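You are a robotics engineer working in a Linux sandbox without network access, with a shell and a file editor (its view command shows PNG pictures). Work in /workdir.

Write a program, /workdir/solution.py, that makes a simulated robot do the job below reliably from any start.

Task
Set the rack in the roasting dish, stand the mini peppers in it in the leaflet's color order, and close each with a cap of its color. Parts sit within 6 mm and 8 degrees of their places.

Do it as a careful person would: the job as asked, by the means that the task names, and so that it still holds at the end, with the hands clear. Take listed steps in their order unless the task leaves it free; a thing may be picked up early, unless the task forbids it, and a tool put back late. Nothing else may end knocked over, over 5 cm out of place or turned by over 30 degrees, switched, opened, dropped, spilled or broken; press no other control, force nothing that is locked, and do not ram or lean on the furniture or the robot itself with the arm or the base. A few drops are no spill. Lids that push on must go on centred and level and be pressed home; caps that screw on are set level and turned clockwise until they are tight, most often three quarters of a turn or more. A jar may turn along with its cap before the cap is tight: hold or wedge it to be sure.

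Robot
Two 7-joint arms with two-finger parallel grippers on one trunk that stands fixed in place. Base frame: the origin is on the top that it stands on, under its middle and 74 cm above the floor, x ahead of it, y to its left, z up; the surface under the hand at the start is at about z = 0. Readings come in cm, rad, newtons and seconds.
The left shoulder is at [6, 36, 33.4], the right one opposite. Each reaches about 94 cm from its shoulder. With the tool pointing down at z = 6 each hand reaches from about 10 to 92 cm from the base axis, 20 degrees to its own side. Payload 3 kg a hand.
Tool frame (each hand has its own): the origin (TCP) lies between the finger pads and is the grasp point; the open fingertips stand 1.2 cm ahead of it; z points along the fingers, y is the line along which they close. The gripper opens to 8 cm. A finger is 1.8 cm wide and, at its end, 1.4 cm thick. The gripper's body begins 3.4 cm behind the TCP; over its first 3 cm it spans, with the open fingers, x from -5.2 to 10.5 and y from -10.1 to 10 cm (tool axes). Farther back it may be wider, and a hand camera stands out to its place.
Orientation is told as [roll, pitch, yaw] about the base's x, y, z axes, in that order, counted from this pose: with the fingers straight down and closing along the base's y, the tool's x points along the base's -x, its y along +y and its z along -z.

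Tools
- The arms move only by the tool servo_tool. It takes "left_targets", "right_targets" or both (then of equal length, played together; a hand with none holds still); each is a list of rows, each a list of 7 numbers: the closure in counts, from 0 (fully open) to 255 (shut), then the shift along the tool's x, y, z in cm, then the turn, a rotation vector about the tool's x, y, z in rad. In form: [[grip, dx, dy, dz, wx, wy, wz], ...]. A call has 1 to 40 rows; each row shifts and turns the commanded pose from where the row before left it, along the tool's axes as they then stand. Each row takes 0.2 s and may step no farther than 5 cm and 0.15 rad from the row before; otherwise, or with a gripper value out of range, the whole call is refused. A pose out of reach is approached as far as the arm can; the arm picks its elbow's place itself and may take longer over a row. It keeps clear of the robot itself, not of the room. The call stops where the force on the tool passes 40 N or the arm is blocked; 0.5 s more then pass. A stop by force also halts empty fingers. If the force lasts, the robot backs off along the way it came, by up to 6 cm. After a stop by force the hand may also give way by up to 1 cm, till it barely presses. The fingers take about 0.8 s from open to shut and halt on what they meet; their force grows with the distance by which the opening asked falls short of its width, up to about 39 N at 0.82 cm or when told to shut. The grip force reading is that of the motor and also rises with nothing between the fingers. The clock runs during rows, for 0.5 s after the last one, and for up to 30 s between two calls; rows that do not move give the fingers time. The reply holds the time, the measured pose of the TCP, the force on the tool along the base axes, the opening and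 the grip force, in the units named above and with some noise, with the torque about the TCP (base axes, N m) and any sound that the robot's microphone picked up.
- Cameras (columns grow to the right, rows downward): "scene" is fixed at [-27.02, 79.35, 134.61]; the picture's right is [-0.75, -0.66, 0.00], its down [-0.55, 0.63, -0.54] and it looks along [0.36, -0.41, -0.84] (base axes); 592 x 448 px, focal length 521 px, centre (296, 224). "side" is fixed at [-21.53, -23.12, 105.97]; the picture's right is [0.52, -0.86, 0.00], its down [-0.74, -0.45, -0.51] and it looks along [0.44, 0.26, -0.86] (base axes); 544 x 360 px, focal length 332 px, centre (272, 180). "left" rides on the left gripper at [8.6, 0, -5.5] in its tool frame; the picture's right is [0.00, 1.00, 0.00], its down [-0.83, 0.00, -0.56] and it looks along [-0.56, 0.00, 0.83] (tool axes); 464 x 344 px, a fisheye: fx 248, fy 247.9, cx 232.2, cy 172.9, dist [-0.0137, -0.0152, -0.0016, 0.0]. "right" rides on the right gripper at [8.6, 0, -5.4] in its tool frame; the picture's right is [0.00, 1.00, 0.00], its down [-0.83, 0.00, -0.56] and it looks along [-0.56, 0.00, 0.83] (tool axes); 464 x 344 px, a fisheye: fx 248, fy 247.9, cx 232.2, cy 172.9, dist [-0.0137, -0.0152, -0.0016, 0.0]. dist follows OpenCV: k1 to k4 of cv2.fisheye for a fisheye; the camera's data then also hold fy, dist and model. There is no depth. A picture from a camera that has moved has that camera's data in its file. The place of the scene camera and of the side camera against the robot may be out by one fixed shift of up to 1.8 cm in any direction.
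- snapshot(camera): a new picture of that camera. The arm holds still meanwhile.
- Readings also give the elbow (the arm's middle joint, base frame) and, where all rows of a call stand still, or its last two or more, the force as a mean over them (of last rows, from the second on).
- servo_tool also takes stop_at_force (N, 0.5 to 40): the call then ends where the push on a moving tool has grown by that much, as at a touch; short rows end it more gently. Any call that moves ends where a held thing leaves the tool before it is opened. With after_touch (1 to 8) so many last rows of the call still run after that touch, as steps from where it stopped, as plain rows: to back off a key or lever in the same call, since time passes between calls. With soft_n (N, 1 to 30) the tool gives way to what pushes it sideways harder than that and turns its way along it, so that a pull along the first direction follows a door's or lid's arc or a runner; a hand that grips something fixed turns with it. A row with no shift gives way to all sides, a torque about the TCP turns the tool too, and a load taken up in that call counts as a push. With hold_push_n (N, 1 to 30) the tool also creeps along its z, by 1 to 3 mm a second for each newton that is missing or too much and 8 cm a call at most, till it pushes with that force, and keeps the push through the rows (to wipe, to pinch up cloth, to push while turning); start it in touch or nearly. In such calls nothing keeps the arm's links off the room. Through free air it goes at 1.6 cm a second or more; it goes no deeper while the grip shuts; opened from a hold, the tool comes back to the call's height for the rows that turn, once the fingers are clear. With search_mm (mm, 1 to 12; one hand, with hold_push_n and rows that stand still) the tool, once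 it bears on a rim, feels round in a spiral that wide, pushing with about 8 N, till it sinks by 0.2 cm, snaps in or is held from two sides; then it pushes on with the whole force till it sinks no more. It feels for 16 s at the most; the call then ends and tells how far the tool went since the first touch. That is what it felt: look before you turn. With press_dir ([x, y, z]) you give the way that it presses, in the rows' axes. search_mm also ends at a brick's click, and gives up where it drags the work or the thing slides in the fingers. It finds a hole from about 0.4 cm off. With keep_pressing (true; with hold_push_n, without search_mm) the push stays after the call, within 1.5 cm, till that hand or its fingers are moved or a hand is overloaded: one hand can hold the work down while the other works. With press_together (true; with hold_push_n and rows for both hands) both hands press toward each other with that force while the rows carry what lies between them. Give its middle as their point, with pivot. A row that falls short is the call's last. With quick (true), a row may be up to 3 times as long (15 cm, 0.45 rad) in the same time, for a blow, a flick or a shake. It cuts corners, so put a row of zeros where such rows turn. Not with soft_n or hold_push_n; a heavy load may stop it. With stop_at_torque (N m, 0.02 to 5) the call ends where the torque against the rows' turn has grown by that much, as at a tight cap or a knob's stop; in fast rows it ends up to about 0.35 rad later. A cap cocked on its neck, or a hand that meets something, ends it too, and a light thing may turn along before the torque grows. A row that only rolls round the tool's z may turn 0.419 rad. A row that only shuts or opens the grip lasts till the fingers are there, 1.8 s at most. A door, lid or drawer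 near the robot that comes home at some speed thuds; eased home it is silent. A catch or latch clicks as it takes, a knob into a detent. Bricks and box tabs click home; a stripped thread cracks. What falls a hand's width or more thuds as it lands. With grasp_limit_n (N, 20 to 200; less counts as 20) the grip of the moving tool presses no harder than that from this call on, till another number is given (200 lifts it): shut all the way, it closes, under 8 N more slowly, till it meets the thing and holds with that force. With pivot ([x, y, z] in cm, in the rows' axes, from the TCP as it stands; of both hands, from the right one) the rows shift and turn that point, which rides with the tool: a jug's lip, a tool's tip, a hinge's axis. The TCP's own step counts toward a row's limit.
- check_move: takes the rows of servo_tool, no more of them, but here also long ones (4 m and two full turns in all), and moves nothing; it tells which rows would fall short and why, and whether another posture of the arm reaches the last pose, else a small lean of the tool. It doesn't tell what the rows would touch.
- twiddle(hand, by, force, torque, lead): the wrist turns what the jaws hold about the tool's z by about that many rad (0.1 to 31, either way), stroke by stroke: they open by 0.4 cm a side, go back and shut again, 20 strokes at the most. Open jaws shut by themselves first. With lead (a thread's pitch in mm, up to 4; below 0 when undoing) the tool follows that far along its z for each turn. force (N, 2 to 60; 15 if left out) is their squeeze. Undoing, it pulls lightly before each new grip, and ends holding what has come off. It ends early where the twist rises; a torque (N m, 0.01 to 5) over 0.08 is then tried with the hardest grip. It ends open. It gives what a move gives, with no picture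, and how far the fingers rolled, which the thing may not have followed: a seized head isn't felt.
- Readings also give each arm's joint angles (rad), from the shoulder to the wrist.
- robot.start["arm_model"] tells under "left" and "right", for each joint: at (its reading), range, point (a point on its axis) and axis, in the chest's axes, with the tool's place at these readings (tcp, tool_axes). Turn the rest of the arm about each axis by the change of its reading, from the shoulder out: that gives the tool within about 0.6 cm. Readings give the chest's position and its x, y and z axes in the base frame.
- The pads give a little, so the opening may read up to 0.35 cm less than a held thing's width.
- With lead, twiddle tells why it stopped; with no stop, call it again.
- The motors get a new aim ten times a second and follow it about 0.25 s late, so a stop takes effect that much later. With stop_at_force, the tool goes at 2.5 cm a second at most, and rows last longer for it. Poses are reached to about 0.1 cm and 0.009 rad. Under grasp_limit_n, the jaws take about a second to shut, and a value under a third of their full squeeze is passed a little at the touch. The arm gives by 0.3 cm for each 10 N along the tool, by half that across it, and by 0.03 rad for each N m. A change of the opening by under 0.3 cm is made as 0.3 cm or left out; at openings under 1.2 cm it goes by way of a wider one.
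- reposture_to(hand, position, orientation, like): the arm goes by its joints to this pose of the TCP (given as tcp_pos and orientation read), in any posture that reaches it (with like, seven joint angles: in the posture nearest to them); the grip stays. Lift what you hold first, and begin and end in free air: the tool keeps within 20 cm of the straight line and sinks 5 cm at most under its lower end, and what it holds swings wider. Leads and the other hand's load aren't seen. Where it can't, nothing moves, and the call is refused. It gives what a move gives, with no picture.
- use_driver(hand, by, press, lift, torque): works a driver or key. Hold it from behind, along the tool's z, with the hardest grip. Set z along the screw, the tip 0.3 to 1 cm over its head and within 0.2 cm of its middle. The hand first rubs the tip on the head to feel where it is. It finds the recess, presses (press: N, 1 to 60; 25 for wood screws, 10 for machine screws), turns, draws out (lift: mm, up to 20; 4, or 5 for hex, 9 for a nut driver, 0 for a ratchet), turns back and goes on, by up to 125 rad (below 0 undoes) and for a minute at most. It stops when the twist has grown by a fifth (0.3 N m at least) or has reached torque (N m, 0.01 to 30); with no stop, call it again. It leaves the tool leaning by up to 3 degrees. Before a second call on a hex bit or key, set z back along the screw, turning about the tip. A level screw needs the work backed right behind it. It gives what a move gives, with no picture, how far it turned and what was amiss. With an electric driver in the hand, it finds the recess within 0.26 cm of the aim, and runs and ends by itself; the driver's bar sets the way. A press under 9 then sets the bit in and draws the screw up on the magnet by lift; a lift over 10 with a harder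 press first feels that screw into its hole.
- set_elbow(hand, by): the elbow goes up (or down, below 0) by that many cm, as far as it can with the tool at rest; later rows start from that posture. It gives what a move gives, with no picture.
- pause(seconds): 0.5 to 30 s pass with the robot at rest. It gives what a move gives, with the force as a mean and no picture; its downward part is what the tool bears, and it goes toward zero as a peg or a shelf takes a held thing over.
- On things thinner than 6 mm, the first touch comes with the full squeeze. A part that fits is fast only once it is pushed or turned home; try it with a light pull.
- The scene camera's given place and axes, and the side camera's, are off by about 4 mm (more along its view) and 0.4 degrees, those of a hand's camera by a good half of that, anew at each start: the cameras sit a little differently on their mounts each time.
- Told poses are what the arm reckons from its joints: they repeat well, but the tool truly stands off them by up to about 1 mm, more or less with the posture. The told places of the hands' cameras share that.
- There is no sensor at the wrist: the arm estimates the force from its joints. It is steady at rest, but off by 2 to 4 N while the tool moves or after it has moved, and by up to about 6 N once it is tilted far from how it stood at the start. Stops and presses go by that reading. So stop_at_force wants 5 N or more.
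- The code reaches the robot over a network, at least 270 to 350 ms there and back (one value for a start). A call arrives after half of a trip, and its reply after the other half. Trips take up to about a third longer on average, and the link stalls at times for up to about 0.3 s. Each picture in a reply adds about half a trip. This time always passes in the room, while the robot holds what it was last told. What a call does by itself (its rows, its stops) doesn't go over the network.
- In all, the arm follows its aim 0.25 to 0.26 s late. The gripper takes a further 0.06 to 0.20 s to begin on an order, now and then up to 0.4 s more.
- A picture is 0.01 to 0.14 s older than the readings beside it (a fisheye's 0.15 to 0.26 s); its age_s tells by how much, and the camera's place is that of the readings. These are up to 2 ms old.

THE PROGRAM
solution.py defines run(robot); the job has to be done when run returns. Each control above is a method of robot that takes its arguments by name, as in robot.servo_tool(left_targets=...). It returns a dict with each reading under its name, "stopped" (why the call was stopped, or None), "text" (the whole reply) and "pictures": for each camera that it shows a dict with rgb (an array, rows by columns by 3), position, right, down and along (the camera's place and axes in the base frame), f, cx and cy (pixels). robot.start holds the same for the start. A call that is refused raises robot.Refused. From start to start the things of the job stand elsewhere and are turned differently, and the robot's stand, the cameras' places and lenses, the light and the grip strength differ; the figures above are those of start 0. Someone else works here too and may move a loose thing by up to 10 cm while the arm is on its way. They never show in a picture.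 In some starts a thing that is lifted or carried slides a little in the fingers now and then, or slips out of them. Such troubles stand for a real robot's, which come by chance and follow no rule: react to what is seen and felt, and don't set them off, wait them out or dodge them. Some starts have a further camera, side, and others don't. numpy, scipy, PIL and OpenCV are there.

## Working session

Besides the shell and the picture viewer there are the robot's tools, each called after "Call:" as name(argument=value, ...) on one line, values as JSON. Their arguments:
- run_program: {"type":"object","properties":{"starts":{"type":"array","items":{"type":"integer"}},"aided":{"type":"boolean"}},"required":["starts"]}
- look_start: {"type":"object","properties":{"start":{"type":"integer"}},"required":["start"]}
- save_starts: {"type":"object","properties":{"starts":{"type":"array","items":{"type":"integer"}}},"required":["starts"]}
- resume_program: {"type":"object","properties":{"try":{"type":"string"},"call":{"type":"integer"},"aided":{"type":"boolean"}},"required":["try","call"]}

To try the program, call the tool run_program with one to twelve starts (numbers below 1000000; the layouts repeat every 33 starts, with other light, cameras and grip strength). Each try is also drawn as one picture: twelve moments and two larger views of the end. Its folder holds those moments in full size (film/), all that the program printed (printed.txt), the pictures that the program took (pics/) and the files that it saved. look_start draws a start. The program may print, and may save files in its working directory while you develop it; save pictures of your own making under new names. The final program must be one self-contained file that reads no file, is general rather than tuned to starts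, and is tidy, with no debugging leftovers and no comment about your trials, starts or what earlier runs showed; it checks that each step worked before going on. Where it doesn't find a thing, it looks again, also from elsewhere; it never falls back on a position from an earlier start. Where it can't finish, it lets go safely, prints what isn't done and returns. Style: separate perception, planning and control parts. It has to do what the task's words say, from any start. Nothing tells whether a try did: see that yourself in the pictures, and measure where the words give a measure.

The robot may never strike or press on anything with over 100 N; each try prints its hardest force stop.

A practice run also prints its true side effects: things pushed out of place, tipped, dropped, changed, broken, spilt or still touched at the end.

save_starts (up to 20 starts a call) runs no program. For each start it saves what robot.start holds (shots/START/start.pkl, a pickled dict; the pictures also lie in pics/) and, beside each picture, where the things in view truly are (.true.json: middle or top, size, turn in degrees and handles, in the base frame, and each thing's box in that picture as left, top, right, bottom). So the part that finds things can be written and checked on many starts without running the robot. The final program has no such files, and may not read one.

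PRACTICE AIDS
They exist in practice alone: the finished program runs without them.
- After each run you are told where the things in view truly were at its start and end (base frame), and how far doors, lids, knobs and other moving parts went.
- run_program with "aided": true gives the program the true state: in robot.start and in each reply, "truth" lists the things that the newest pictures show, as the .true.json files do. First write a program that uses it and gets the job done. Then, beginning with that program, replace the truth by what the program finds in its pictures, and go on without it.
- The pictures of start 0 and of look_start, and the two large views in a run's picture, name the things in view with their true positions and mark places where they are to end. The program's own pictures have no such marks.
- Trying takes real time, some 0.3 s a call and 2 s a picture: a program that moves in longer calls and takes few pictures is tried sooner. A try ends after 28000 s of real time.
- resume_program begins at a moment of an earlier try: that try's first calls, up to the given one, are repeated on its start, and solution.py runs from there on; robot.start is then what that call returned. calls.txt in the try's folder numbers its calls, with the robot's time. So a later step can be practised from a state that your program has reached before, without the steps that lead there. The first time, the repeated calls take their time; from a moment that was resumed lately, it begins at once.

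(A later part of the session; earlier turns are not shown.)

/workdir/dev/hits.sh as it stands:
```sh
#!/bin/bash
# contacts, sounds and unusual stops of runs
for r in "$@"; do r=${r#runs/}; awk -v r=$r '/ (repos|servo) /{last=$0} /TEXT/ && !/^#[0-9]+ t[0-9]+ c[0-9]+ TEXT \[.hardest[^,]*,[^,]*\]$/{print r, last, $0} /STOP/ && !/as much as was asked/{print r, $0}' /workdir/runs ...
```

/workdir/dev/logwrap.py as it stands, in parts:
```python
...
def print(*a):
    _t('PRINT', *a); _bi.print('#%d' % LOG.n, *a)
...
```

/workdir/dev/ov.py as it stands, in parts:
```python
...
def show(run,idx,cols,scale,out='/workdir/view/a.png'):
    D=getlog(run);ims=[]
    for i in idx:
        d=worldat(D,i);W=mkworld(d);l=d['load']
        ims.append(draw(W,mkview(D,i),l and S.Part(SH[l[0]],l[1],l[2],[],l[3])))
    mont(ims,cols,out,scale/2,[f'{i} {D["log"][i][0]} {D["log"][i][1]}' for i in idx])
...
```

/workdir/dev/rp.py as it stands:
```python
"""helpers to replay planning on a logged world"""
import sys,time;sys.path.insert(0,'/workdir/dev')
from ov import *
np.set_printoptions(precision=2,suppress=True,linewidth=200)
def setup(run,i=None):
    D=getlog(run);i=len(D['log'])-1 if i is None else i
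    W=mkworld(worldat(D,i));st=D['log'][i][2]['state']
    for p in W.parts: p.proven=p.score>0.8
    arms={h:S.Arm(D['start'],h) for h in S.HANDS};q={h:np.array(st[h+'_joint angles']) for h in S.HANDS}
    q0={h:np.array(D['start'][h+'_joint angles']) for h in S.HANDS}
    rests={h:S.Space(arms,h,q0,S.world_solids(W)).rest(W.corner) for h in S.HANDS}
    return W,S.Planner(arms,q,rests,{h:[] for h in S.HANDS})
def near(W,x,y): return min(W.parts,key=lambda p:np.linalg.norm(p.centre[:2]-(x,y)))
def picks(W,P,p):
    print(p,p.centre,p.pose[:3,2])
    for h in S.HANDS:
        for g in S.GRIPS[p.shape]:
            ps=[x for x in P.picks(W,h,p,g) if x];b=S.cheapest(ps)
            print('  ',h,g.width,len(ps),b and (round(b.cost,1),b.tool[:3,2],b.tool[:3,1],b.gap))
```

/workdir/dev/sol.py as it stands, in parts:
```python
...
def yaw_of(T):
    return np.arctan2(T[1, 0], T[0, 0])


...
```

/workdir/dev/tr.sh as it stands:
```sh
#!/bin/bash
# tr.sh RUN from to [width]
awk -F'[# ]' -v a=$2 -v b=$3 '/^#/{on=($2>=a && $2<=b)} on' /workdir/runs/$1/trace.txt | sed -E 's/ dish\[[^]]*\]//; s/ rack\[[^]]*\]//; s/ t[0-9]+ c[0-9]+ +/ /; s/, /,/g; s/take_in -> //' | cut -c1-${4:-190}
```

Call:
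run_program(starts=[70,83,85,73,82,94,86,93,76,97], aided=true)

```text
start 70: the program ran to its end; ended at 842 s after 398 calls; force stops 0; side effects: none; picture: runs/025_start70/film.png
truly, at the start (base frame, cm): cream roasting dish middle [32.9, 24.8, 1.7], turned -88.0 degrees; steel pepper rack middle [28.0, 65.3, 2.5], turned -90.0 degrees; red mini pepper middle [21.1, -4.4, 3.8], turned -24.0 degrees; red pepper cap middle [53.7, 60.2, 2.9], turned 129.0 degrees; yellow mini pepper middle [32.7, 1.6, 3.1], turned 157.0 degrees; yellow pepper cap middle [44.0, 51.9, 2.9], turned -50.0 degrees; green mini pepper middle [29.1, -41.2, 2.3], turned 15.0 degrees; green pepper cap middle [43.1, 75.1, 2.9], turned -153.0 degrees; orange mini pepper middle [22.3, -22.6, 3.8], turned -177.0 degrees; orange pepper cap middle [52.9, 69.1, 2.9], turned 154.0 degrees; orange mini pepper middle [33.3, -13.5, 3.8], turned 10.0 degrees; orange pepper cap middle [53.4, 49.6, 2.9], turned -85.0 degrees; green mini pepper middle [14.9, -16.3, 2.8], turned -166.0 degrees; green pepper cap middle [44.0, 59.6, 2.9], turned 110.0 degrees; yellow mini pepper middle [20.0, -40.3, 2.3], turned 179.0 degrees; yellow pepper cap middle [57.6, 79.4, 2.3], turned -166.0 degrees
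truly, at the end (base frame, cm): cream roasting dish middle [32.9, 24.8, 1.7], turned -88.0 degrees; steel pepper rack middle [32.7, 24.9, 2.9], turned -89.0 degrees; red mini pepper middle [36.5, 37.0, 3.2], turned 8.0 degrees; red pepper cap middle [36.6, 36.8, 7.3], turned 90.0 degrees; yellow mini pepper middle [28.4, 20.6, 3.2], turned -80.0 degrees; yellow pepper cap middle [28.5, 20.6, 7.3], turned -163.0 degrees; green mini pepper middle [37.1, 20.8, 3.2], turned -32.0 degrees; green pepper cap middle [37.2, 20.9, 7.3], turned 130.0 degrees; orange mini pepper middle [27.9, 36.5, 3.2], turned 148.0 degrees; orange pepper cap middle [37.3, 12.8, 7.3], turned 92.0 degrees; orange mini pepper middle [37.5, 12.8, 3.2], turned 2.0 degrees; orange pepper cap middle [28.1, 36.5, 7.3], turned -172.0 degrees; green mini pepper middle [28.3, 28.7, 3.2], turned 145.0 degrees; green pepper cap middle [28.4, 28.7, 7.3], turned 51.0 degrees; yellow mini pepper middle [36.9, 28.8, 3.2], turned 131.0 degrees; yellow pepper cap middle [37.0, 29.0, 7.3], turned 72.0 degrees
#240 Trying again: the yellow pepper could not be set down there.
#398 The job is done.
cpu 118 pics 90 t 841.6

start 83: the program ran to its end; ended at 426 s after 209 calls; force stops 0; side effects: none; picture: runs/025_start83/film.png
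truly, at the start (base frame, cm): cream roasting dish middle [26.3, 19.6, 1.7], turned -94.0 degrees; steel pepper rack middle [23.0, 60.3, 2.5], turned -93.0 degrees; red mini pepper middle [66.6, -25.8, 2.3], turned 155.0 degrees; red pepper cap middle [46.9, 54.6, 2.9], turned -90.0 degrees; yellow mini pepper middle [32.4, -12.6, 3.8], turned -84.0 degrees; yellow pepper cap middle [39.0, 46.9, 2.9], turned -50.0 degrees; green mini pepper middle [31.4, -39.4, 3.8], turned 56.0 degrees; green pepper cap middle [38.5, 76.4, 2.1], turned -148.0 degrees; orange mini pepper middle [29.2, -16.6, 3.3], turned -102.0 degrees; orange pepper cap middle [46.9, 62.4, 2.9], turned 30.0 degrees; orange mini pepper middle [33.2, -21.1, 3.8], turned -44.0 degrees; orange pepper cap middle [52.8, 46.8, 2.1], turned 109.0 degrees; green mini pepper middle [18.8, -10.1, 3.8], turned 49.0 degrees; green pepper cap middle [39.0, 54.6, 2.9], turned 110.0 degrees; yellow mini pepper middle [19.6, -36.1, 3.8], turned 52.0 degrees; yellow pepper cap middle [48.3, 76.0, 2.4], turned -131.0 degrees
truly, at the end (base frame, cm): cream roasting dish middle [26.3, 19.6, 1.7], turned -94.0 degrees; steel pepper rack middle [26.2, 19.5, 2.9], turned -94.0 degrees; red mini pepper middle [66.6, -25.8, 2.3], turned 155.0 degrees; red pepper cap middle [46.9, 54.6, 2.9], turned -90.0 degrees; yellow mini pepper middle [30.9, 23.2, 3.2], turned -38.0 degrees; yellow pepper cap middle [39.0, 46.9, 2.9], turned -50.0 degrees; green mini pepper middle [22.2, 23.8, 3.2], turned 40.0 degrees; green pepper cap middle [38.5, 76.4, 2.1], turned -148.0 degrees; orange mini pepper middle [29.5, 7.5, 3.2], turned -154.0 degrees; orange pepper cap middle [46.9, 62.4, 2.9], turned 30.0 degrees; orange mini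 pepper middle [22.9, 31.7, 3.2], turned -65.0 degrees; orange pepper cap middle [52.8, 46.8, 2.1], turned 109.0 degrees; green mini pepper middle [30.3, 15.2, 3.2], turned 86.0 degrees; green pepper cap middle [39.0, 54.6, 2.9], turned 110.0 degrees; yellow mini pepper middle [21.4, 15.8, 3.2], turned 45.0 degrees; yellow pepper cap middle [48.3, 76.0, 2.4], turned -131.0 degrees
#207 Trying again: the red pepper can't be taken as it lies.
#207 Trying again: no pepper can be brought to its place.
#209 Not in place: red pepper 5, orange cap 1, green cap 2, yellow cap 3, red cap 4, red cap 5, yellow cap 6, green cap 7, orange cap 8.
cpu 53 pics 56 t 425.4

start 85: the program ran to its end; ended at 782 s after 375 calls; force stops 0; side effects: none; picture: runs/025_start85/film.png
truly, at the start (base frame, cm): cream roasting dish middle [30.6, 7.1, 1.7], turned -95.0 degrees; steel pepper rack middle [28.0, 50.4, 2.5], turned -91.0 degrees; red mini pepper middle [17.7, -42.5, 2.8], turned -170.0 degrees; red pepper cap middle [51.6, 46.0, 2.9], turned -91.0 degrees; yellow mini pepper middle [36.9, -19.4, 3.8], turned -35.0 degrees; yellow pepper cap middle [43.6, 38.3, 2.9], turned -51.0 degrees; green mini pepper middle [25.5, -39.0, 3.8], turned -5.0 degrees; green pepper cap middle [43.4, 67.6, 2.3], turned 80.0 degrees; orange mini pepper middle [14.9, -24.2, 2.8], turned 75.0 degrees; orange pepper cap middle [57.5, 54.7, 2.3], turned 170.0 degrees; orange mini pepper middle [30.8, -51.5, 2.8], turned 139.0 degrees; orange pepper cap middle [54.8, 36.9, 2.9], turned 47.0 degrees; green mini pepper middle [24.2, -26.3, 3.8], turned -13.0 degrees; green pepper cap middle [43.7, 46.1, 2.9], turned 109.0 degrees; yellow mini pepper middle [13.8, -52.4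, 2.3], turned 113.0 degrees; yellow pepper cap middle [57.9, 64.2, 2.1], turned 66.0 degrees
truly, at the end (base frame, cm): cream roasting dish middle [30.6, 7.1, 1.7], turned -95.0 degrees; steel pepper rack middle [30.4, 7.0, 2.9], turned -95.0 degrees; red mini pepper middle [25.3, -4.6, 3.2], turned -164.0 degrees; red pepper cap middle [35.7, 18.9, 7.3], turned -98.0 degrees; yellow mini pepper middle [26.0, 3.4, 3.2], turned -14.0 degrees; yellow pepper cap middle [35.1, 10.9, 7.3], turned -159.0 degrees; green mini pepper middle [34.4, 2.6, 3.2], turned 100.0 degrees; green pepper cap middle [34.4, 2.8, 7.3], turned 0.0 degrees; orange mini pepper middle [27.0, 19.6, 3.2], turned 3.0 degrees; orange pepper cap middle [27.2, 19.6, 7.3], turned 11.0 degrees; orange mini pepper middle [33.8, -5.1, 3.2], turned -138.0 degrees; orange pepper cap middle [33.8, -5.3, 7.3], turned 5.0 degrees; green mini pepper middle [26.5, 11.5, 3.2], turned -81.0 degrees; green pepper cap middle [26.4, 11.4, 7.3], turned 68.0 degrees; yellow mini pepper middle [35.2, 10.8, 3.2], turned 69.0 degrees; yellow pepper cap middle [25.8, 3.4, 7.3], turned -93.0 degrees
#152 Trying again: the red pepper can't be taken as it lies.
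#375 The job is done.
cpu 86 pics 83 t 781.4

start 73: the program ran to its end; ended at 862 s after 401 calls; force stops 0; side effects: none; picture: runs/025_start73/film.png
truly, at the start (base frame, cm): cream roasting dish middle [31.6, 22.9, 1.7], turned -92.0 degrees; steel pepper rack middle [27.4, 66.5, 2.5], turned -86.0 degrees; red mini pepper middle [23.9, -13.4, 3.8], turned -57.0 degrees; red pepper cap middle [52.0, 59.6, 2.9], turned -90.0 degrees; yellow mini pepper middle [38.1, -4.6, 3.8], turned 91.0 degrees; yellow pepper cap middle [47.6, 52.2, 2.9], turned 166.0 degrees; green mini pepper middle [45.5, -30.6, 2.3], turned -82.0 degrees; green pepper cap middle [44.0, 75.1, 2.9], turned -10.0 degrees; orange mini pepper middle [14.8, -22.1, 2.3], turned -79.0 degrees; orange pepper cap middle [55.6, 66.4, 2.9], turned -99.0 degrees; orange mini pepper middle [34.7, -15.0, 3.8], turned 10.0 degrees; orange pepper cap middle [57.9, 50.9, 2.1], turned 38.0 degrees; green mini pepper middle [18.9, -4.8, 2.8], turned -17.0 degrees; green pepper cap middle [44.0, 59.6, 2.9], turned 110.0 degrees; yellow mini pepper middle [31.2, -32.6, 3.8], turned 19.0 degrees; yellow pepper cap middle [57.6, 81.2, 2.1], turned -117.0 degrees
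truly, at the end (base frame, cm): cream roasting dish middle [31.6, 22.9, 1.7], turned -92.0 degrees; steel pepper rack middle [31.7, 22.9, 2.9], turned -92.0 degrees; red mini pepper middle [26.9, 10.9, 3.2], turned -44.0 degrees; red pepper cap middle [27.0, 11.0, 7.3], turned -178.0 degrees; yellow mini pepper middle [27.3, 19.0, 3.2], turned 84.0 degrees; yellow pepper cap middle [36.1, 26.7, 7.3], turned -84.0 degrees; green mini pepper middle [36.0, 18.8, 3.2], turned -102.0 degrees; green pepper cap middle [27.9, 27.2, 7.3], turned -91.0 degrees; orange mini pepper middle [35.5, 10.7, 3.2], turned -136.0 degrees; orange pepper cap middle [35.5, 10.7, 7.3], turned -133.0 degrees; orange mini pepper middle [27.7, 34.9, 3.2], turned -27.0 degrees; orange pepper cap middle [27.9, 35.0, 7.3], turned -128.0 degrees; green mini pepper middle [27.8, 27.3, 3.2], turned 145.0 degrees; green pepper cap middle [36.1, 18.8, 7.3], turned -60.0 degrees; yellow mini pepper middle [36.2, 26.7, 3.2], turned -111.0 degrees; yellow pepper cap middle [27.5, 19.0, 7.3], turned 40.0 degrees
#77 Trying again: the fingers closed to 0.0 cm on the green pepper.
#169 Trying again: the green pepper can't be taken as it lies.
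#263 Trying again: the green cap slipped out of the fingers.
#323 Trying again: the green cap need not go there after all.
#401 The job is done.
cpu 94 pics 87 t 861.9

start 82: the program ran to its end; ended at 714 s after 351 calls; force stops 0; side effects: none; picture: runs/025_start82/film.png
truly, at the start (base frame, cm): cream roasting dish middle [26.9, 24.4, 1.7], turned -87.0 degrees; steel pepper rack middle [23.1, 63.6, 2.5], turned -92.0 degrees; red mini pepper middle [10.2, -3.9, 2.8], turned 137.0 degrees; red pepper cap middle [50.2, 60.3, 2.9], turned -4.0 degrees; yellow mini pepper middle [29.3, -1.2, 3.8], turned -14.0 degrees; yellow pepper cap middle [41.0, 52.9, 2.9], turned -48.0 degrees; green mini pepper middle [29.4, -32.4, 3.8], turned 69.0 degrees; green pepper cap middle [40.3, 76.2, 2.9], turned -8.0 degrees; orange mini pepper middle [9.9, -18.5, 2.8], turned -81.0 degrees; orange pepper cap middle [51.1, 69.0, 2.9], turned -100.0 degrees; orange mini pepper middle [33.4, -9.8, 3.8], turned 87.0 degrees; orange pepper cap middle [48.9, 53.2, 2.9], turned 72.0 degrees; green mini pepper middle [20.2, -4.7, 3.8], turned 36.0 degrees; green pepper cap middle [40.8, 60.7, 2.9], turned 112.0 degrees; yellow mini pepper middle [20.5, -28.7, 3.8], turned 61.0 degrees; yellow pepper cap middle [49.8, 79.2, 2.9], turned -132.0 degrees
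truly, at the end (base frame, cm): cream roasting dish middle [26.9, 24.4, 1.7], turned -87.0 degrees; steel pepper rack middle [26.9, 24.3, 2.9], turned -88.0 degrees; red mini pepper middle [30.5, 36.3, 3.2], turned -163.0 degrees; red pepper cap middle [23.3, 12.1, 7.3], turned -102.0 degrees; yellow mini pepper middle [22.5, 20.1, 3.2], turned -20.0 degrees; yellow pepper cap middle [22.7, 20.1, 7.3], turned -111.0 degrees; green mini pepper middle [22.3, 28.2, 3.2], turned 36.0 degrees; green pepper cap middle [31.3, 20.3, 7.3], turned -166.0 degrees; orange mini pepper middle [31.5, 12.6, 3.2], turned -136.0 degrees; orange pepper cap middle [22.1, 35.9, 7.3], turned 171.0 degrees; orange mini pepper middle [22.1, 36.0, 3.2], turned 92.0 degrees; orange pepper cap middle [31.6, 12.5, 7.3], turned 46.0 degrees; green mini pepper middle [31.4, 20.4, 3.2], turned -56.0 degrees; green pepper cap middle [22.2, 28.1, 7.3], turned -28.0 degrees; yellow mini pepper middle [31.2, 28.3, 3.2], turned -50.0 degrees; yellow pepper cap middle [31.2, 28.3, 7.3], turned 124.0 degrees
#351 The job is done.
cpu 73 pics 80 t 714.3

start 94: the program ran to its end; ended at 835 s after 416 calls; force stops 0; side effects: none; picture: runs/025_start94/film.png
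truly, at the start (base frame, cm): cream roasting dish middle [25.5, 23.0, 1.7], turned -90.0 degrees; steel pepper rack middle [22.4, 64.0, 2.5], turned -95.0 degrees; red mini pepper middle [19.7, -13.5, 3.8], turned -90.0 degrees; red pepper cap middle [47.7, 58.5, 2.9], turned -175.0 degrees; yellow mini pepper middle [38.8, -3.2, 2.3], turned -102.0 degrees; yellow pepper cap middle [41.0, 50.8, 2.9], turned 162.0 degrees; green mini pepper middle [30.4, -31.7, 3.8], turned 37.0 degrees; green pepper cap middle [38.2, 81.1, 2.3], turned 64.0 degrees; orange mini pepper middle [11.0, -10.1, 2.8], turned 98.0 degrees; orange pepper cap middle [47.0, 67.4, 2.9], turned 30.0 degrees; orange mini pepper middle [28.3, -13.5, 3.8], turned 10.0 degrees; orange pepper cap middle [52.6, 50.6, 2.3], turned 97.0 degrees; green mini pepper middle [19.7, -5.5, 3.8], turned 35.0 degrees; green pepper cap middle [39.0, 59.6, 2.9], turned 110.0 degrees; yellow mini pepper middle [19.3, -26.2, 3.8], turned 146.0 degrees; yellow pepper cap middle [48.0, 77.6, 2.9], turned -8.0 degrees
truly, at the end (base frame, cm): cream roasting dish middle [25.5, 23.0, 1.7], turned -90.0 degrees; steel pepper rack middle [25.4, 22.8, 2.9], turned -90.0 degrees; red mini pepper middle [29.8, 35.0, 3.2], turned -6.0 degrees; red pepper cap middle [21.3, 10.8, 7.3], turned 116.0 degrees; yellow mini pepper middle [29.7, 27.0, 3.2], turned 94.0 degrees; yellow pepper cap middle [21.1, 19.1, 7.3], turned 39.0 degrees; green mini pepper middle [21.1, 27.0, 3.2], turned 4.0 degrees; green pepper cap middle [21.0, 26.9, 7.3], turned 133.0 degrees; orange mini pepper middle [29.7, 10.8, 3.2], turned 93.0 degrees; orange pepper cap middle [21.0, 35.0, 7.3], turned -81.0 degrees; orange mini pepper middle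 [21.1, 35.0, 3.2], turned -31.0 degrees; orange pepper cap middle [29.6, 11.0, 7.3], turned -123.0 degrees; green mini pepper middle [29.6, 18.8, 3.2], turned 26.0 degrees; green pepper cap middle [29.6, 19.0, 7.3], turned 55.0 degrees; yellow mini pepper middle [21.2, 19.1, 3.2], turned 25.0 degrees; yellow pepper cap middle [29.8, 26.9, 7.3], turned -94.0 degrees
#63 Trying again: a finger touched something on its way to the orange pepper.
#156 Trying again: the orange pepper slipped out of the fingers.
#186 Trying again: the yellow pepper can't be taken as it lies.
#416 The job is done.
cpu 92 pics 85 t 835.3

start 86: the program ran to its end; ended at 873 s after 411 calls; force stops 0; side effects: none; picture: runs/025_start86/film.png
truly, at the start (base frame, cm): cream roasting dish middle [27.1, 23.4, 1.7], turned -89.0 degrees; steel pepper rack middle [23.0, 64.9, 2.5], turned -92.0 degrees; red mini pepper middle [19.7, -13.4, 3.8], turned -88.0 degrees; red pepper cap middle [46.9, 59.6, 2.9], turned -90.0 degrees; yellow mini pepper middle [30.0, -9.8, 3.8], turned -117.0 degrees; yellow pepper cap middle [39.0, 51.9, 2.9], turned -50.0 degrees; green mini pepper middle [40.4, -28.1, 2.3], turned 105.0 degrees; green pepper cap middle [39.0, 77.5, 2.9], turned 112.0 degrees; orange mini pepper middle [12.6, -12.8, 2.8], turned 10.0 degrees; orange pepper cap middle [52.7, 67.3, 2.3], turned 95.0 degrees; orange mini pepper middle [32.9, -19.4, 3.8], turned -91.0 degrees; orange pepper cap middle [46.9, 51.9, 2.9], turned 70.0 degrees; green mini pepper middle [16.8, -3.5, 3.8], turned -31.0 degrees; green pepper cap middle [39.0, 59.6, 2.9], turned 110.0 degrees; yellow mini pepper middle [20.8, -40.7, 2.3], turned 8.0 degrees; yellow pepper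 cap middle [52.6, 77.2, 2.3], turned -16.0 degrees
truly, at the end (base frame, cm): cream roasting dish middle [27.1, 23.4, 1.7], turned -89.0 degrees; steel pepper rack middle [27.1, 23.4, 2.9], turned -89.0 degrees; red mini pepper middle [23.0, 11.4, 3.2], turned -90.0 degrees; red pepper cap middle [31.2, 35.6, 7.3], turned 172.0 degrees; yellow mini pepper middle [22.8, 19.3, 3.2], turned -119.0 degrees; yellow pepper cap middle [22.8, 19.4, 7.3], turned -135.0 degrees; green mini pepper middle [31.4, 19.4, 3.2], turned 126.0 degrees; green pepper cap middle [22.8, 27.4, 7.3], turned -17.0 degrees; orange mini pepper middle [31.8, 11.6, 3.2], turned -6.0 degrees; orange pepper cap middle [22.5, 35.2, 7.3], turned -92.0 degrees; orange mini pepper middle [22.6, 35.2, 3.2], turned -100.0 degrees; orange pepper cap middle [31.6, 11.6, 7.3], turned 53.0 degrees; green mini pepper middle [22.8, 27.5, 3.2], turned -59.0 degrees; green pepper cap middle [31.4, 19.6, 7.3], turned 39.0 degrees; yellow mini pepper middle [31.3, 27.5, 3.2], turned -25.0 degrees; yellow pepper cap middle [31.2, 27.7, 7.3], turned 142.0 degrees
#78 Trying again: a finger touched something on its way to the green pepper.
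#224 Trying again: the yellow pepper could not be set down there.
#251 Trying again: the orange cap can't be taken as it lies.
#411 The job is done.
cpu 98 pics 87 t 873.0

start 93: the program ran to its end; ended at 726 s after 333 calls; force stops 0; side effects: none; picture: runs/025_start93/film.png
truly, at the start (base frame, cm): cream roasting dish middle [31.3, 19.0, 1.7], turned -86.0 degrees; steel pepper rack middle [27.3, 60.4, 2.5], turned -97.0 degrees; red mini pepper middle [25.1, -10.8, 3.8], turned 73.0 degrees; red pepper cap middle [57.5, 54.4, 2.4], turned -173.0 degrees; yellow mini pepper middle [37.9, -6.4, 3.8], turned 8.0 degrees; yellow pepper cap middle [44.0, 46.9, 2.9], turned -50.0 degrees; green mini pepper middle [36.6, -45.4, 2.3], turned -12.0 degrees; green pepper cap middle [43.4, 72.1, 2.9], turned 75.0 degrees; orange mini pepper middle [24.7, -26.5, 3.8], turned -15.0 degrees; orange pepper cap middle [51.9, 62.4, 2.9], turned 30.0 degrees; orange mini pepper middle [35.9, -15.0, 3.8], turned 52.0 degrees; orange pepper cap middle [52.4, 43.8, 2.9], turned -13.0 degrees; green mini pepper middle [15.5, -21.6, 2.8], turned -122.0 degrees; green pepper cap middle [44.0, 54.6, 2.9], turned 110.0 degrees; yellow mini pepper middle [22.1, -38.1, 3.8], turned -177.0 degrees; yellow pepper cap middle [52.7, 76.4, 2.3], turned -110.0 degrees
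truly, at the end (base frame, cm): cream roasting dish middle [31.3, 19.0, 1.7], turned -86.0 degrees; steel pepper rack middle [31.2, 18.9, 2.9], turned -86.0 degrees; red mini pepper middle [34.6, 31.3, 3.2], turned 35.0 degrees; red pepper cap middle [28.2, 6.5, 7.3], turned -49.0 degrees; yellow mini pepper middle [27.4, 14.7, 3.2], turned -21.0 degrees; yellow pepper cap middle [27.4, 14.8, 7.3], turned -93.0 degrees; green mini pepper middle [35.7, 15.4, 3.2], turned -177.0 degrees; green pepper cap middle [26.7, 22.6, 7.3], turned -22.0 degrees; orange mini pepper middle [26.2, 30.6, 3.2], turned -66.0 degrees; orange pepper cap middle [26.0, 30.6, 7.3], turned -48.0 degrees; orange mini pepper middle [36.6, 7.3, 3.2], turned 40.0 degrees; orange pepper cap middle [36.6, 7.5, 7.3], turned -54.0 degrees; green mini pepper middle [26.8, 22.7, 3.2], turned -152.0 degrees; green pepper cap middle [35.9, 15.5, 7.3], turned -33.0 degrees; yellow mini pepper middle [35.3, 23.3, 3.2], turned 65.0 degrees; yellow pepper cap middle [35.4, 23.4, 7.3], turned -31.0 degrees
#256 Trying again: the orange cap need not go there after all.
#333 The job is done.
cpu 78 pics 73 t 726.1

start 76: the program ran to its end; ended at 683 s after 337 calls; force stops 0; side effects: none; picture: runs/025_start76/film.png
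truly, at the start (base frame, cm): cream roasting dish middle [30.3, 19.2, 1.7], turned -86.0 degrees; steel pepper rack middle [27.7, 63.3, 2.5], turned -93.0 degrees; red mini pepper middle [15.1, -26.7, 2.8], turned -178.0 degrees; red pepper cap middle [52.0, 54.6, 2.9], turned -90.0 degrees; yellow mini pepper middle [38.5, -9.0, 3.8], turned -15.0 degrees; yellow pepper cap middle [44.0, 46.9, 2.9], turned -50.0 degrees; green mini pepper middle [38.4, -41.2, 2.8], turned -120.0 degrees; green pepper cap middle [48.1, 76.1, 2.3], turned -23.0 degrees; orange mini pepper middle [24.7, -22.6, 3.8], turned 14.0 degrees; orange pepper cap middle [55.5, 61.9, 2.9], turned 164.0 degrees; orange mini pepper middle [33.7, -18.6, 3.8], turned 8.0 degrees; orange pepper cap middle [55.3, 43.5, 2.9], turned 166.0 degrees; green mini pepper middle [14.9, -11.7, 2.8], turned 1.0 degrees; green pepper cap middle [44.0, 54.6, 2.9], turned 110.0 degrees; yellow mini pepper middle [22.6, -36.5, 3.8], turned 13.0 degrees; yellow pepper cap middle [57.6, 70.2, 2.3], turned -165.0 degrees
truly, at the end (base frame, cm): cream roasting dish middle [30.3, 19.2, 1.7], turned -86.0 degrees; steel pepper rack middle [30.4, 19.1, 2.9], turned -86.0 degrees; red mini pepper middle [26.9, 7.1, 3.2], turned 73.0 degrees; red pepper cap middle [26.9, 7.0, 7.3], turned 65.0 degrees; yellow mini pepper middle [34.4, 23.6, 3.2], turned 15.0 degrees; yellow pepper cap middle [26.4, 14.9, 7.3], turned -98.0 degrees; green mini pepper middle [34.9, 15.5, 3.2], turned -140.0 degrees; green pepper cap middle [25.8, 22.9, 7.3], turned 9.0 degrees; orange mini pepper middle [25.5, 30.8, 3.2], turned -4.0 degrees; orange pepper cap middle [25.4, 30.9, 7.3], turned -10.0 degrees; orange mini pepper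 middle [35.5, 7.4, 3.2], turned -2.0 degrees; orange pepper cap middle [35.7, 7.3, 7.3], turned 14.0 degrees; green mini pepper middle [25.7, 22.9, 3.2], turned -59.0 degrees; green pepper cap middle [35.0, 15.5, 7.3], turned 10.0 degrees; yellow mini pepper middle [26.4, 15.1, 3.2], turned -99.0 degrees; yellow pepper cap middle [34.4, 23.5, 7.3], turned 10.0 degrees
#337 The job is done.
cpu 70 pics 72 t 682.5

start 97: the program ran to its end; ended at 806 s after 364 calls; force stops 0; side effects: none; picture: runs/025_start97/film.png
truly, at the start (base frame, cm): cream roasting dish middle [31.8, 16.6, 1.7], turned -85.0 degrees; steel pepper rack middle [27.6, 63.3, 2.5], turned -86.0 degrees; red mini pepper middle [13.5, -17.1, 2.3], turned -103.0 degrees; red pepper cap middle [54.1, 54.9, 2.9], turned 169.0 degrees; yellow mini pepper middle [28.0, -10.0, 3.8], turned -83.0 degrees; yellow pepper cap middle [44.0, 46.9, 2.9], turned -50.0 degrees; green mini pepper middle [35.8, -36.6, 3.8], turned -151.0 degrees; green pepper cap middle [48.9, 76.3, 2.1], turned 173.0 degrees; orange mini pepper middle [24.7, -26.5, 3.8], turned -15.0 degrees; orange pepper cap middle [57.8, 63.8, 2.1], turned 31.0 degrees; orange mini pepper middle [40.3, -15.0, 2.8], turned -67.0 degrees; orange pepper cap middle [51.9, 46.9, 2.9], turned 70.0 degrees; green mini pepper middle [14.8, -8.6, 2.8], turned 171.0 degrees; green pepper cap middle [44.0, 54.6, 2.9], turned 110.0 degrees; yellow mini pepper middle [26.9, -45.7, 2.3], turned -25.0 degrees; yellow pepper cap middle [57.2, 75.7, 2.3], turned 25.0 degrees
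truly, at the end (base frame, cm): cream roasting dish middle [31.8, 16.6, 1.7], turned -85.0 degrees; steel pepper rack middle [31.8, 16.5, 2.9], turned -86.0 degrees; red mini pepper middle [28.6, 4.3, 3.2], turned 97.0 degrees; red pepper cap middle [35.1, 28.9, 7.3], turned 151.0 degrees; yellow mini pepper middle [27.6, 12.1, 3.2], turned -86.0 degrees; yellow pepper cap middle [35.7, 20.8, 7.3], turned -79.0 degrees; green mini pepper middle [36.3, 12.9, 3.2], turned -146.0 degrees; green pepper cap middle [27.0, 20.2, 7.3], turned -137.0 degrees; orange mini pepper middle [36.9, 4.8, 3.2], turned -75.0 degrees; orange pepper cap middle [37.0, 4.8, 7.3], turned -103.0 degrees; orange mini pepper middle [26.7, 28.4, 3.2], turned -4.0 degrees; orange pepper cap middle [26.6, 28.2, 7.3], turned -9.0 degrees; green mini pepper middle [27.0, 20.3, 3.2], turned 120.0 degrees; green pepper cap middle [36.3, 12.8, 7.3], turned 71.0 degrees; yellow mini pepper middle [35.5, 20.8, 3.2], turned 132.0 degrees; yellow pepper cap middle [27.7, 12.1, 7.3], turned 47.0 degrees
#146 Trying again: the red pepper can't be taken as it lies.
#283 Trying again: the green cap need not go there after all.
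#319 Trying again: the yellow cap need not go there after all.
#364 The job is done.
cpu 96 pics 80 t 805.8
```

```bash
cd /workdir && bash dev/hits.sh runs/025*; cd dev; export OMP_NUM_THREADS=1; python3 judge.py $(cd ../runs; ls -d 025*) | cut -c1-200; cd ..; grep -c "take .* cap .*tilt16" runs/025*/trace.txt | tr '\n' ' '; bash dev/tr.sh 025_start83 195 210 170
```

```text
025_start73 #262 servo left [44.01,74.74,12.08] STOP stopped in row 6 (left hand): the held thing left the tool
025_start94 #155 repos left [6.44,-8.28,13.42] dq[0.6,0.1,-0.0,-0.2,0.4,-0.1,0.6] STOP stopped (left hand): the held thing left the tool
025_start70 rack [-0.11 -0.2 ] -0.4 | n 7 7 pepper/rack 0.23/0.41 /dish 0.23/0.43 | cap/pepper 0.20/0.22 /rack 0.20/0.32 /dish 0.22/0.30 z [3.2, 7.3] tilt 0 dish err [ 0.07 -0.06]
025_start73 rack [-0.   0.1] -0.4 | n 7 7 pepper/rack 0.14/0.37 /dish 0.15/0.49 | cap/pepper 0.14/0.22 /rack 0.11/0.40 /dish 0.28/0.53 z [3.2, 7.3] tilt 0 dish err [-0.    0.07]
025_start76 rack [0.11 0.09] -0.1 | n 7 7 pepper/rack 0.17/0.27 /dish 0.17/0.29 | cap/pepper 0.10/0.22 /rack 0.13/0.26 /dish 0.13/0.39 z [3.2, 7.3] tilt 0 dish err [-0.    0.05]
025_start82 rack [ 0.1 -0. ] -0.6 | n 7 7 pepper/rack 0.20/0.29 /dish 0.29/0.37 | cap/pepper 0.14/0.20 /rack 0.22/0.25 /dish 0.22/0.37 z [3.2, 7.3] tilt 0 dish err [ 0.15 -0.09]
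025_start83 rack [ 0.11 -0.09] -0.2 | n 7 7 pepper/rack 0.19/49.55 /dish 0.19/49.52 | cap/pepper - /rack 28.14/47.93 /dish 28.01/47.80 z [2.1, 2.3, 2.4, 2.9, 3.2] tilt 85 dish err [0.22 0.05]
025_start85 rack [ 0.12 -0.19] -0.0 | n 7 7 pepper/rack 0.21/0.30 /dish 0.15/0.32 | cap/pepper 0.20/0.20 /rack 0.13/0.33 /dish 0.21/0.23 z [3.2, 7.3] tilt 0 dish err [-0.09 -0.07]
025_start86 rack [0. 0.] -0.3 | n 7 7 pepper/rack 0.12/0.21 /dish 0.14/0.24 | cap/pepper 0.15/0.22 /rack 0.13/0.24 /dish 0.15/0.21 z [3.2, 7.3] tilt 0 dish err [-0.13 -0.02]
025_start93 rack [ 0.09 -0.11] -0.6 | n 7 7 pepper/rack 0.19/0.31 /dish 0.10/0.21 | cap/pepper 0.17/0.22 /rack 0.28/0.50 /dish 0.14/0.32 z [3.2, 7.3] tilt 0 dish err [-0.1   0.05]
025_start94 rack [ 0.2 -0.1] -0.1 | n 7 7 pepper/rack 0.19/0.30 /dish 0.12/0.26 | cap/pepper 0.14/0.22 /rack 0.24/0.28 /dish 0.19/0.26 z [3.2, 7.3] tilt 0 dish err [ 0.02 -0.06]
025_start97 rack [ 0.1  -0.01] -0.8 | n 7 7 pepper/rack 0.22/0.32 /dish 0.27/0.29 | cap/pepper 0.10/0.22 /rack 0.12/0.24 /dish 0.18/0.22 z [3.2, 7.3] tilt 0 dish err [0.08 0.14]
runs/025_start70/trace.txt:0 runs/025_start73/trace.txt:0 runs/025_start76/trace.txt:0 runs/025_start82/trace.txt:0 runs/025_start83/trace.txt:0 runs/025_start85/trace.txt:0 runs/025_start86/trace.txt:0 runs/025_start93/trace.txt:0 runs/025_start94/trace.txt:0 runs/025_start97/trace.txt:0 #195 pic53 8P 8C LOAD orange pepper c[29.59,7.46,12.25] tilt6 s0.98 v1 intool[2.61,0.01,3.47]
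#195 plan_place -> left tcp[30.1,6.5,4.7] z[-0.32,0.64,-0.7] cost1.2
#196 servo left [30.09,6.53,11.66] gap 4.83 F [1.9,-3.0,-3.7]   
#197 servo left [29.98,6.45,4.76] gap 4.83 F [1.9,-0.6,-2.0] {'stop_at_force': 8.0}  STOP stopped in row 18 (left hand): the force on the tool changed by as much as was a
#197 release orange pepper c[29.65,7.02,3.36] tilt0 s0.98 v1
#198 servo left [29.98,6.45,4.75] gap 6.04 F [1.9,-0.8,-2.5]   
#199 servo left [30.08,6.44,13.74] gap 6.04 F [1.1,-2.3,-4.3]   
#200 pic54 9P 8C
#200 next_move -> red pepper hole None cost 15.9
#201 repos left [35.74,18.31,25.79] gap 6.04 F [0.3,-1.5,-2.5]   
#202 repos left [46.08,37.64,34.51] gap 6.04 F [-0.5,-1.4,-1.6]   
#203 repos left [41.95,61.07,43.44] gap 6.04 F [0.2,-1.3,-1.3]   
#204 repos right [47.75,-21.21,11.51] gap 6.04 F [-0.3,0.5,1.3]   
#205 repos right [65.75,-25.66,12.1] gap 6.04 F [0.3,-0.1,0.6]   
#206 servo right [65.73,-25.65,12.08] gap 7.53 F [0.4,-0.2,0.6]   
#207 pic55 9P 8C
#207 PRINT Trying again: the red pepper can't be taken as it lies.
#207 PRINT Trying again: no pepper can be brought to its place.
#207 stand_back 
   red pepper c[66.34,-25.92,2.49] tilt86 s0.98 v3
   yellow cap c[38.97,46.74,2.26] tilt8 s0.99 v3
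   green cap c[39.06,54.54,2.12] tilt2 s1.00 v3
   orange cap c[52.73,46.8,1.33] tilt6 s0.98 v3
   red cap c[46.96,54.62,2.1] tilt2 s0.97 v3
   red cap c[38.29,64.57,2.11] tilt1 s0.99 v3
   green cap c[38.43,76.24,1.38] tilt4 s0.98 v3
   orange cap c[46.92,62.39,2.1] tilt2 s0.98 v3
   yellow cap c[48.3,75.47,1.74] tilt24 s0.97 v3
   yellow pepper c[6.19,95.54,2.48] tilt85 s0.83 v1 UNPROVEN
   orange pepper c[22.83,31.62,3.3] tilt0 s0.87 v3
   green pepper c[22.21,23.67,3.31] tilt0 s0.88 v3
   yellow pepper c[21.43,15.7,3.29] tilt0 s0.98 v3
   red pepper c[31.11,31.25,3.3] tilt0 s0.98 v2
   yellow pepper c[30.82,23.07,3.3] tilt0 s0.99 v2
   green pepper c[30.26,15.06,3.3] tilt0 s0.97 v2
   orange pepper c[29.56,7.34,3.3] tilt0 s0.92 v1
#208 repos right [51.88,-29.43,13.11] gap 7.53 F [0.4,1.0,1.5]   
#209 repos right [41.98,-40.85,43.47] gap 7.53 F [-0.4,0.9,0.5]   
#209 PRINT Not in place: red pepper 5,orange cap 1,green cap 2,yellow cap 3,red cap 4,red cap 5,yellow cap 6,green cap 7,orange cap 8.
```

```bash
cd /workdir && cat src/45_solids.py; cd dev; export OMP_NUM_THREADS=1; python3 - <<'EOF'
from rp import *
for run,i in (('025_start83',54),('025_start83',55)):
    W,P=setup(run,i);print(W.corner,W.leaflet[:3,3],np.degrees(S.yaw_of(W.leaflet)));picks(W,P,near(W,66,-26))
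show('025_start83',[55],1,1.6)
EOF
grep -h "take red pepper c\[6" ../runs/01[56]_start17/trace.txt | cut -c1-220
```

```text
class Solid:
    """A box, or with a radius a box or cylinder that is rounded about its z."""

    def __init__(self, frame, centre, half, radius=0.0):
        self.frame, self.half, self.radius = frame @ pose(centre), np.array(half, float), radius
        self.extent = np.abs(self.frame[:3, :3]) @ (self.half + (radius, radius, 0))

    def distance(self, points):
        over = np.abs(to_local(self.frame, points)) - self.half
        x, y, z = over[..., 0], over[..., 1], over[..., 2]
        side = np.hypot(np.maximum(x, 0), np.maximum(y, 0)) + np.minimum(np.maximum(x, y), 0) - self.radius
        return np.hypot(np.maximum(side, 0), np.maximum(z, 0)) + np.minimum(np.maximum(side, z), 0)


def clearance(solids, spheres, limit=6.0):
    """The least distance, up to the limit, between the solids and each set of balls."""
    centres, radii = spheres[..., :3], spheres[..., 3]
    least = np.full(radii.shape, limit)
    if radii.size == 0:
        return least.min(-1)
    sets = tuple(range(radii.ndim - 1))
    low, high = (centres - radii[..., None]).min(sets), (centres + radii[..., None]).max(sets)
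    for solid in solids:
        middle, reach = solid.frame[:3, 3], solid.extent + limit
        near = np.all((low < middle + reach) & (high > middle - reach), -1)
        if near.any():
            least[..., near] = np.minimum(least[..., near], solid.distance(centres[..., near, :]) - radii[..., near])
    return least.min(-1)


def placed(T, spheres):
    centres = apply(T, spheres[:, :3])
    return np.concatenate([centres, np.broadcast_to(spheres[:, 3:], centres.shape[:-1] + (1,))], -1)


def part_solids(part):
    if part.shape is RACK:
        return [Solid(part.pose, (0, 0, RACK_TOP / 2), (*RACK_HALF, RACK_TOP / 2)),
                Solid(part.pose, (0, 0, KNOB_TOP / 2), (0, 0, KNOB_TOP / 2), KNOB_RADIUS)]
    if part.shape is PEPPER:
        return [Solid(part.pose, (0, 0, 3.4), (0, 0, 2.2), 2.6), Solid(part.pose, (0, 0, 0.6), (0, 0, 0.6), 2.1)]
    return [Solid(part.pose, (0, 0, 0.8), (0, 0, 0.8), 2.45), Solid(part.pose, (0, 0, 1.8), (0, 0, 0.25), 1.9),
            Solid(part.pose, (0, 0, 2.9), (0, 0, 1.0), 0.7)]


def part_balls(shape):
    """A part as balls in its own frame."""
    if shape is RACK:
        return balls(grid(np.linspace(-15.6, 15.6, 13), np.linspace(-7.9, 7.9, 7), (1.2,)), 1.3)
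    if shape is PEPPER:
        return np.vstack([balls([(0, 0, 1.9)], 1.9), balls(1.3 * circle(8) + (0, 0, 4.4), 1.3)])
    return np.vstack([balls(1.75 * circle(10) + (0, 0, 1.3), 0.6), balls([(0, 0, 3.2)], 0.7)])


def dish_solids(dish):
    (long, wide), high, wall = DISH_HALF, DISH_RIM / 2, DISH_WALL / 2
    solids = [Solid(dish, (0, 0, DISH_FLOOR / 2), (long, wide, DISH_FLOOR / 2))]
    for side in (1, -1):
        solids += [Solid(dish, (0, side * (wide - wall), high), (long, wall, high)),
                   Solid(dish, (side * (long - wall), 0, high), (wall, wide, high)),
                   Solid(dish, (side * (long + 1.5), 0, high), (1.5, 4.3, high))]
    return solids


def leaflet_solids(leaflet):
    """The sheet, the back and the foot of the leaflet's stand; its frame has x pointing into it."""
    half = SHEET_WIDTH / 2 + 0.3
    sheet = leaflet @ pose(rotation=turn((0, 1, 0), SHEET_LEAN))
    return [Solid(sheet, (1.0, 0, SHEET_HEIGHT / 2), (1.3, half, SHEET_HEIGHT / 2 + 0.3)),
            Solid(leaflet, (SHEET_FOOT - 4.5, 0, 13.0), (4.5, half, 13.0)),
            Solid(leaflet, (SHEET_FOOT / 2 + 2, 0, 4.0), (SHEET_FOOT / 2 - 2, half, 4.0))]


def pole_solids():
    """The camera pole between the arms, and its clamp."""
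    return [Solid(axis_pose((0.8, 0, 0), (-0.185, 0, 1)), (0, 0, 55), (0, 0, 55), 3.5),
            Solid(pose(), (-1, 0, 5.5), (3, 0, 5.5), 5.0)]


def room_solids(world):
    """The table, the walls, the window sill and the pole. The wall ahead stands just behind the table's edge."""
    wall_x, wall_y = world.corner + (0.7, 0.0)
    return [Solid(pose(), (0, 0, -50), (300, 300, 50)),
            Solid(pose(), (wall_x + 50, 0, 0), (50, 300, 300)),
            Solid(pose(), (0, wall_y - 50, 0), (300, 50, 300)),
            Solid(pose(), (wall_x, 0, 27.5), (6.5, 300, 3.5))] + pole_solids()


def base_solids(arm):
    """An arm's column and, second, the wider zone round its foot that the robot keeps out of."""
    foot = pose((*arm.shoulder[:2], 0))
    return [Solid(foot, (0, 0, 15), (0, 0, 15), 6.5), Solid(foot, (0, 0, 7.7), (0, 0, 7.7), 10.7),
            Solid(foot, (-5, 0, 1.5), (6, 5, 1.5), 4.8)]


def arm_solids(arm, q):
    links, tool = arm.link_balls(q)
    return ([Solid(pose(), ball[:3], (0, 0, 0.85 * ball[3]), ball[3]) for ball in links]
            + [Solid(tool, (3.0, 0, -7.5), (8.3, 10.4, 8.8))])


def screen_solids(arms, hand, postures):
    """The parts of the robot that may stand in the sight of a hand's camera."""
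    other = other_hand(hand)
    return arm_solids(arms[other], postures[other]) + [base_solids(arm)[0] for arm in arms.values()] + pole_solids()


def world_solids(world):
    """Everything on and round the table. Until the leaflet is found, wide bounds stand in for it."""
    solids = room_solids(world)
    if world.leaflet is None:
        solids.append(Solid(pose((41, 20, 0), turn((0, 1, 0), SHEET_LEAN)), (10, 0, 15), (10, 40, 15)))
        solids.append(Solid(pose(), (0, 0, 4), (300, 300, 4)))
    else:
        solids += leaflet_solids(world.leaflet)
    if world.dish is not None:
        solids += dish_solids(world.dish)
    if world.rack is not None:
        solids += part_solids(world.rack_part())
    solids += [Solid(board, (0, 0, BOARD_TOP / 2), (*half, BOARD_TOP / 2)) for half, board in world.boards]
    for part in world.parts:
        solids += part_solids(part)
    return solids


[ 68.03 -57.81] [44.62 14.41 -0.  ] -4.9348381716686704
red pepper [ 66.16 -25.89   2.45] [-0.33 -0.94  0.05]
   left 4.9 0 None
   left 5.6 1 (np.float64(11.9), array([ 0.62, -0.05, -0.79]), array([0.21, 0.97, 0.11]), 7.5)
   right 4.9 0 None
   right 5.6 1 (np.float64(11.7), array([ 0.62, -0.05, -0.79]), array([0.21, 0.97, 0.11]), 7.5)
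[ 68.03 -57.81] [44.62 14.41 -0.  ] -4.9348381716686704
red pepper [ 66.34 -25.92   2.49] [-0.37 -0.93  0.07]
   left 4.9 0 None
   left 5.6 0 None
   right 4.9 0 None
   right 5.6 0 None
#244 t500 c71 take red pepper c[66.29, -25.71, 2.48] tilt86 s0.98 v3 | right tcp[65.9, -25.4, 3.1] z[0.54, -0.29, -0.79] cost7.3 | right tcp[31.8, -13.9, 4.3] z[0.09, -0.13, -0.99] cost2.0
```

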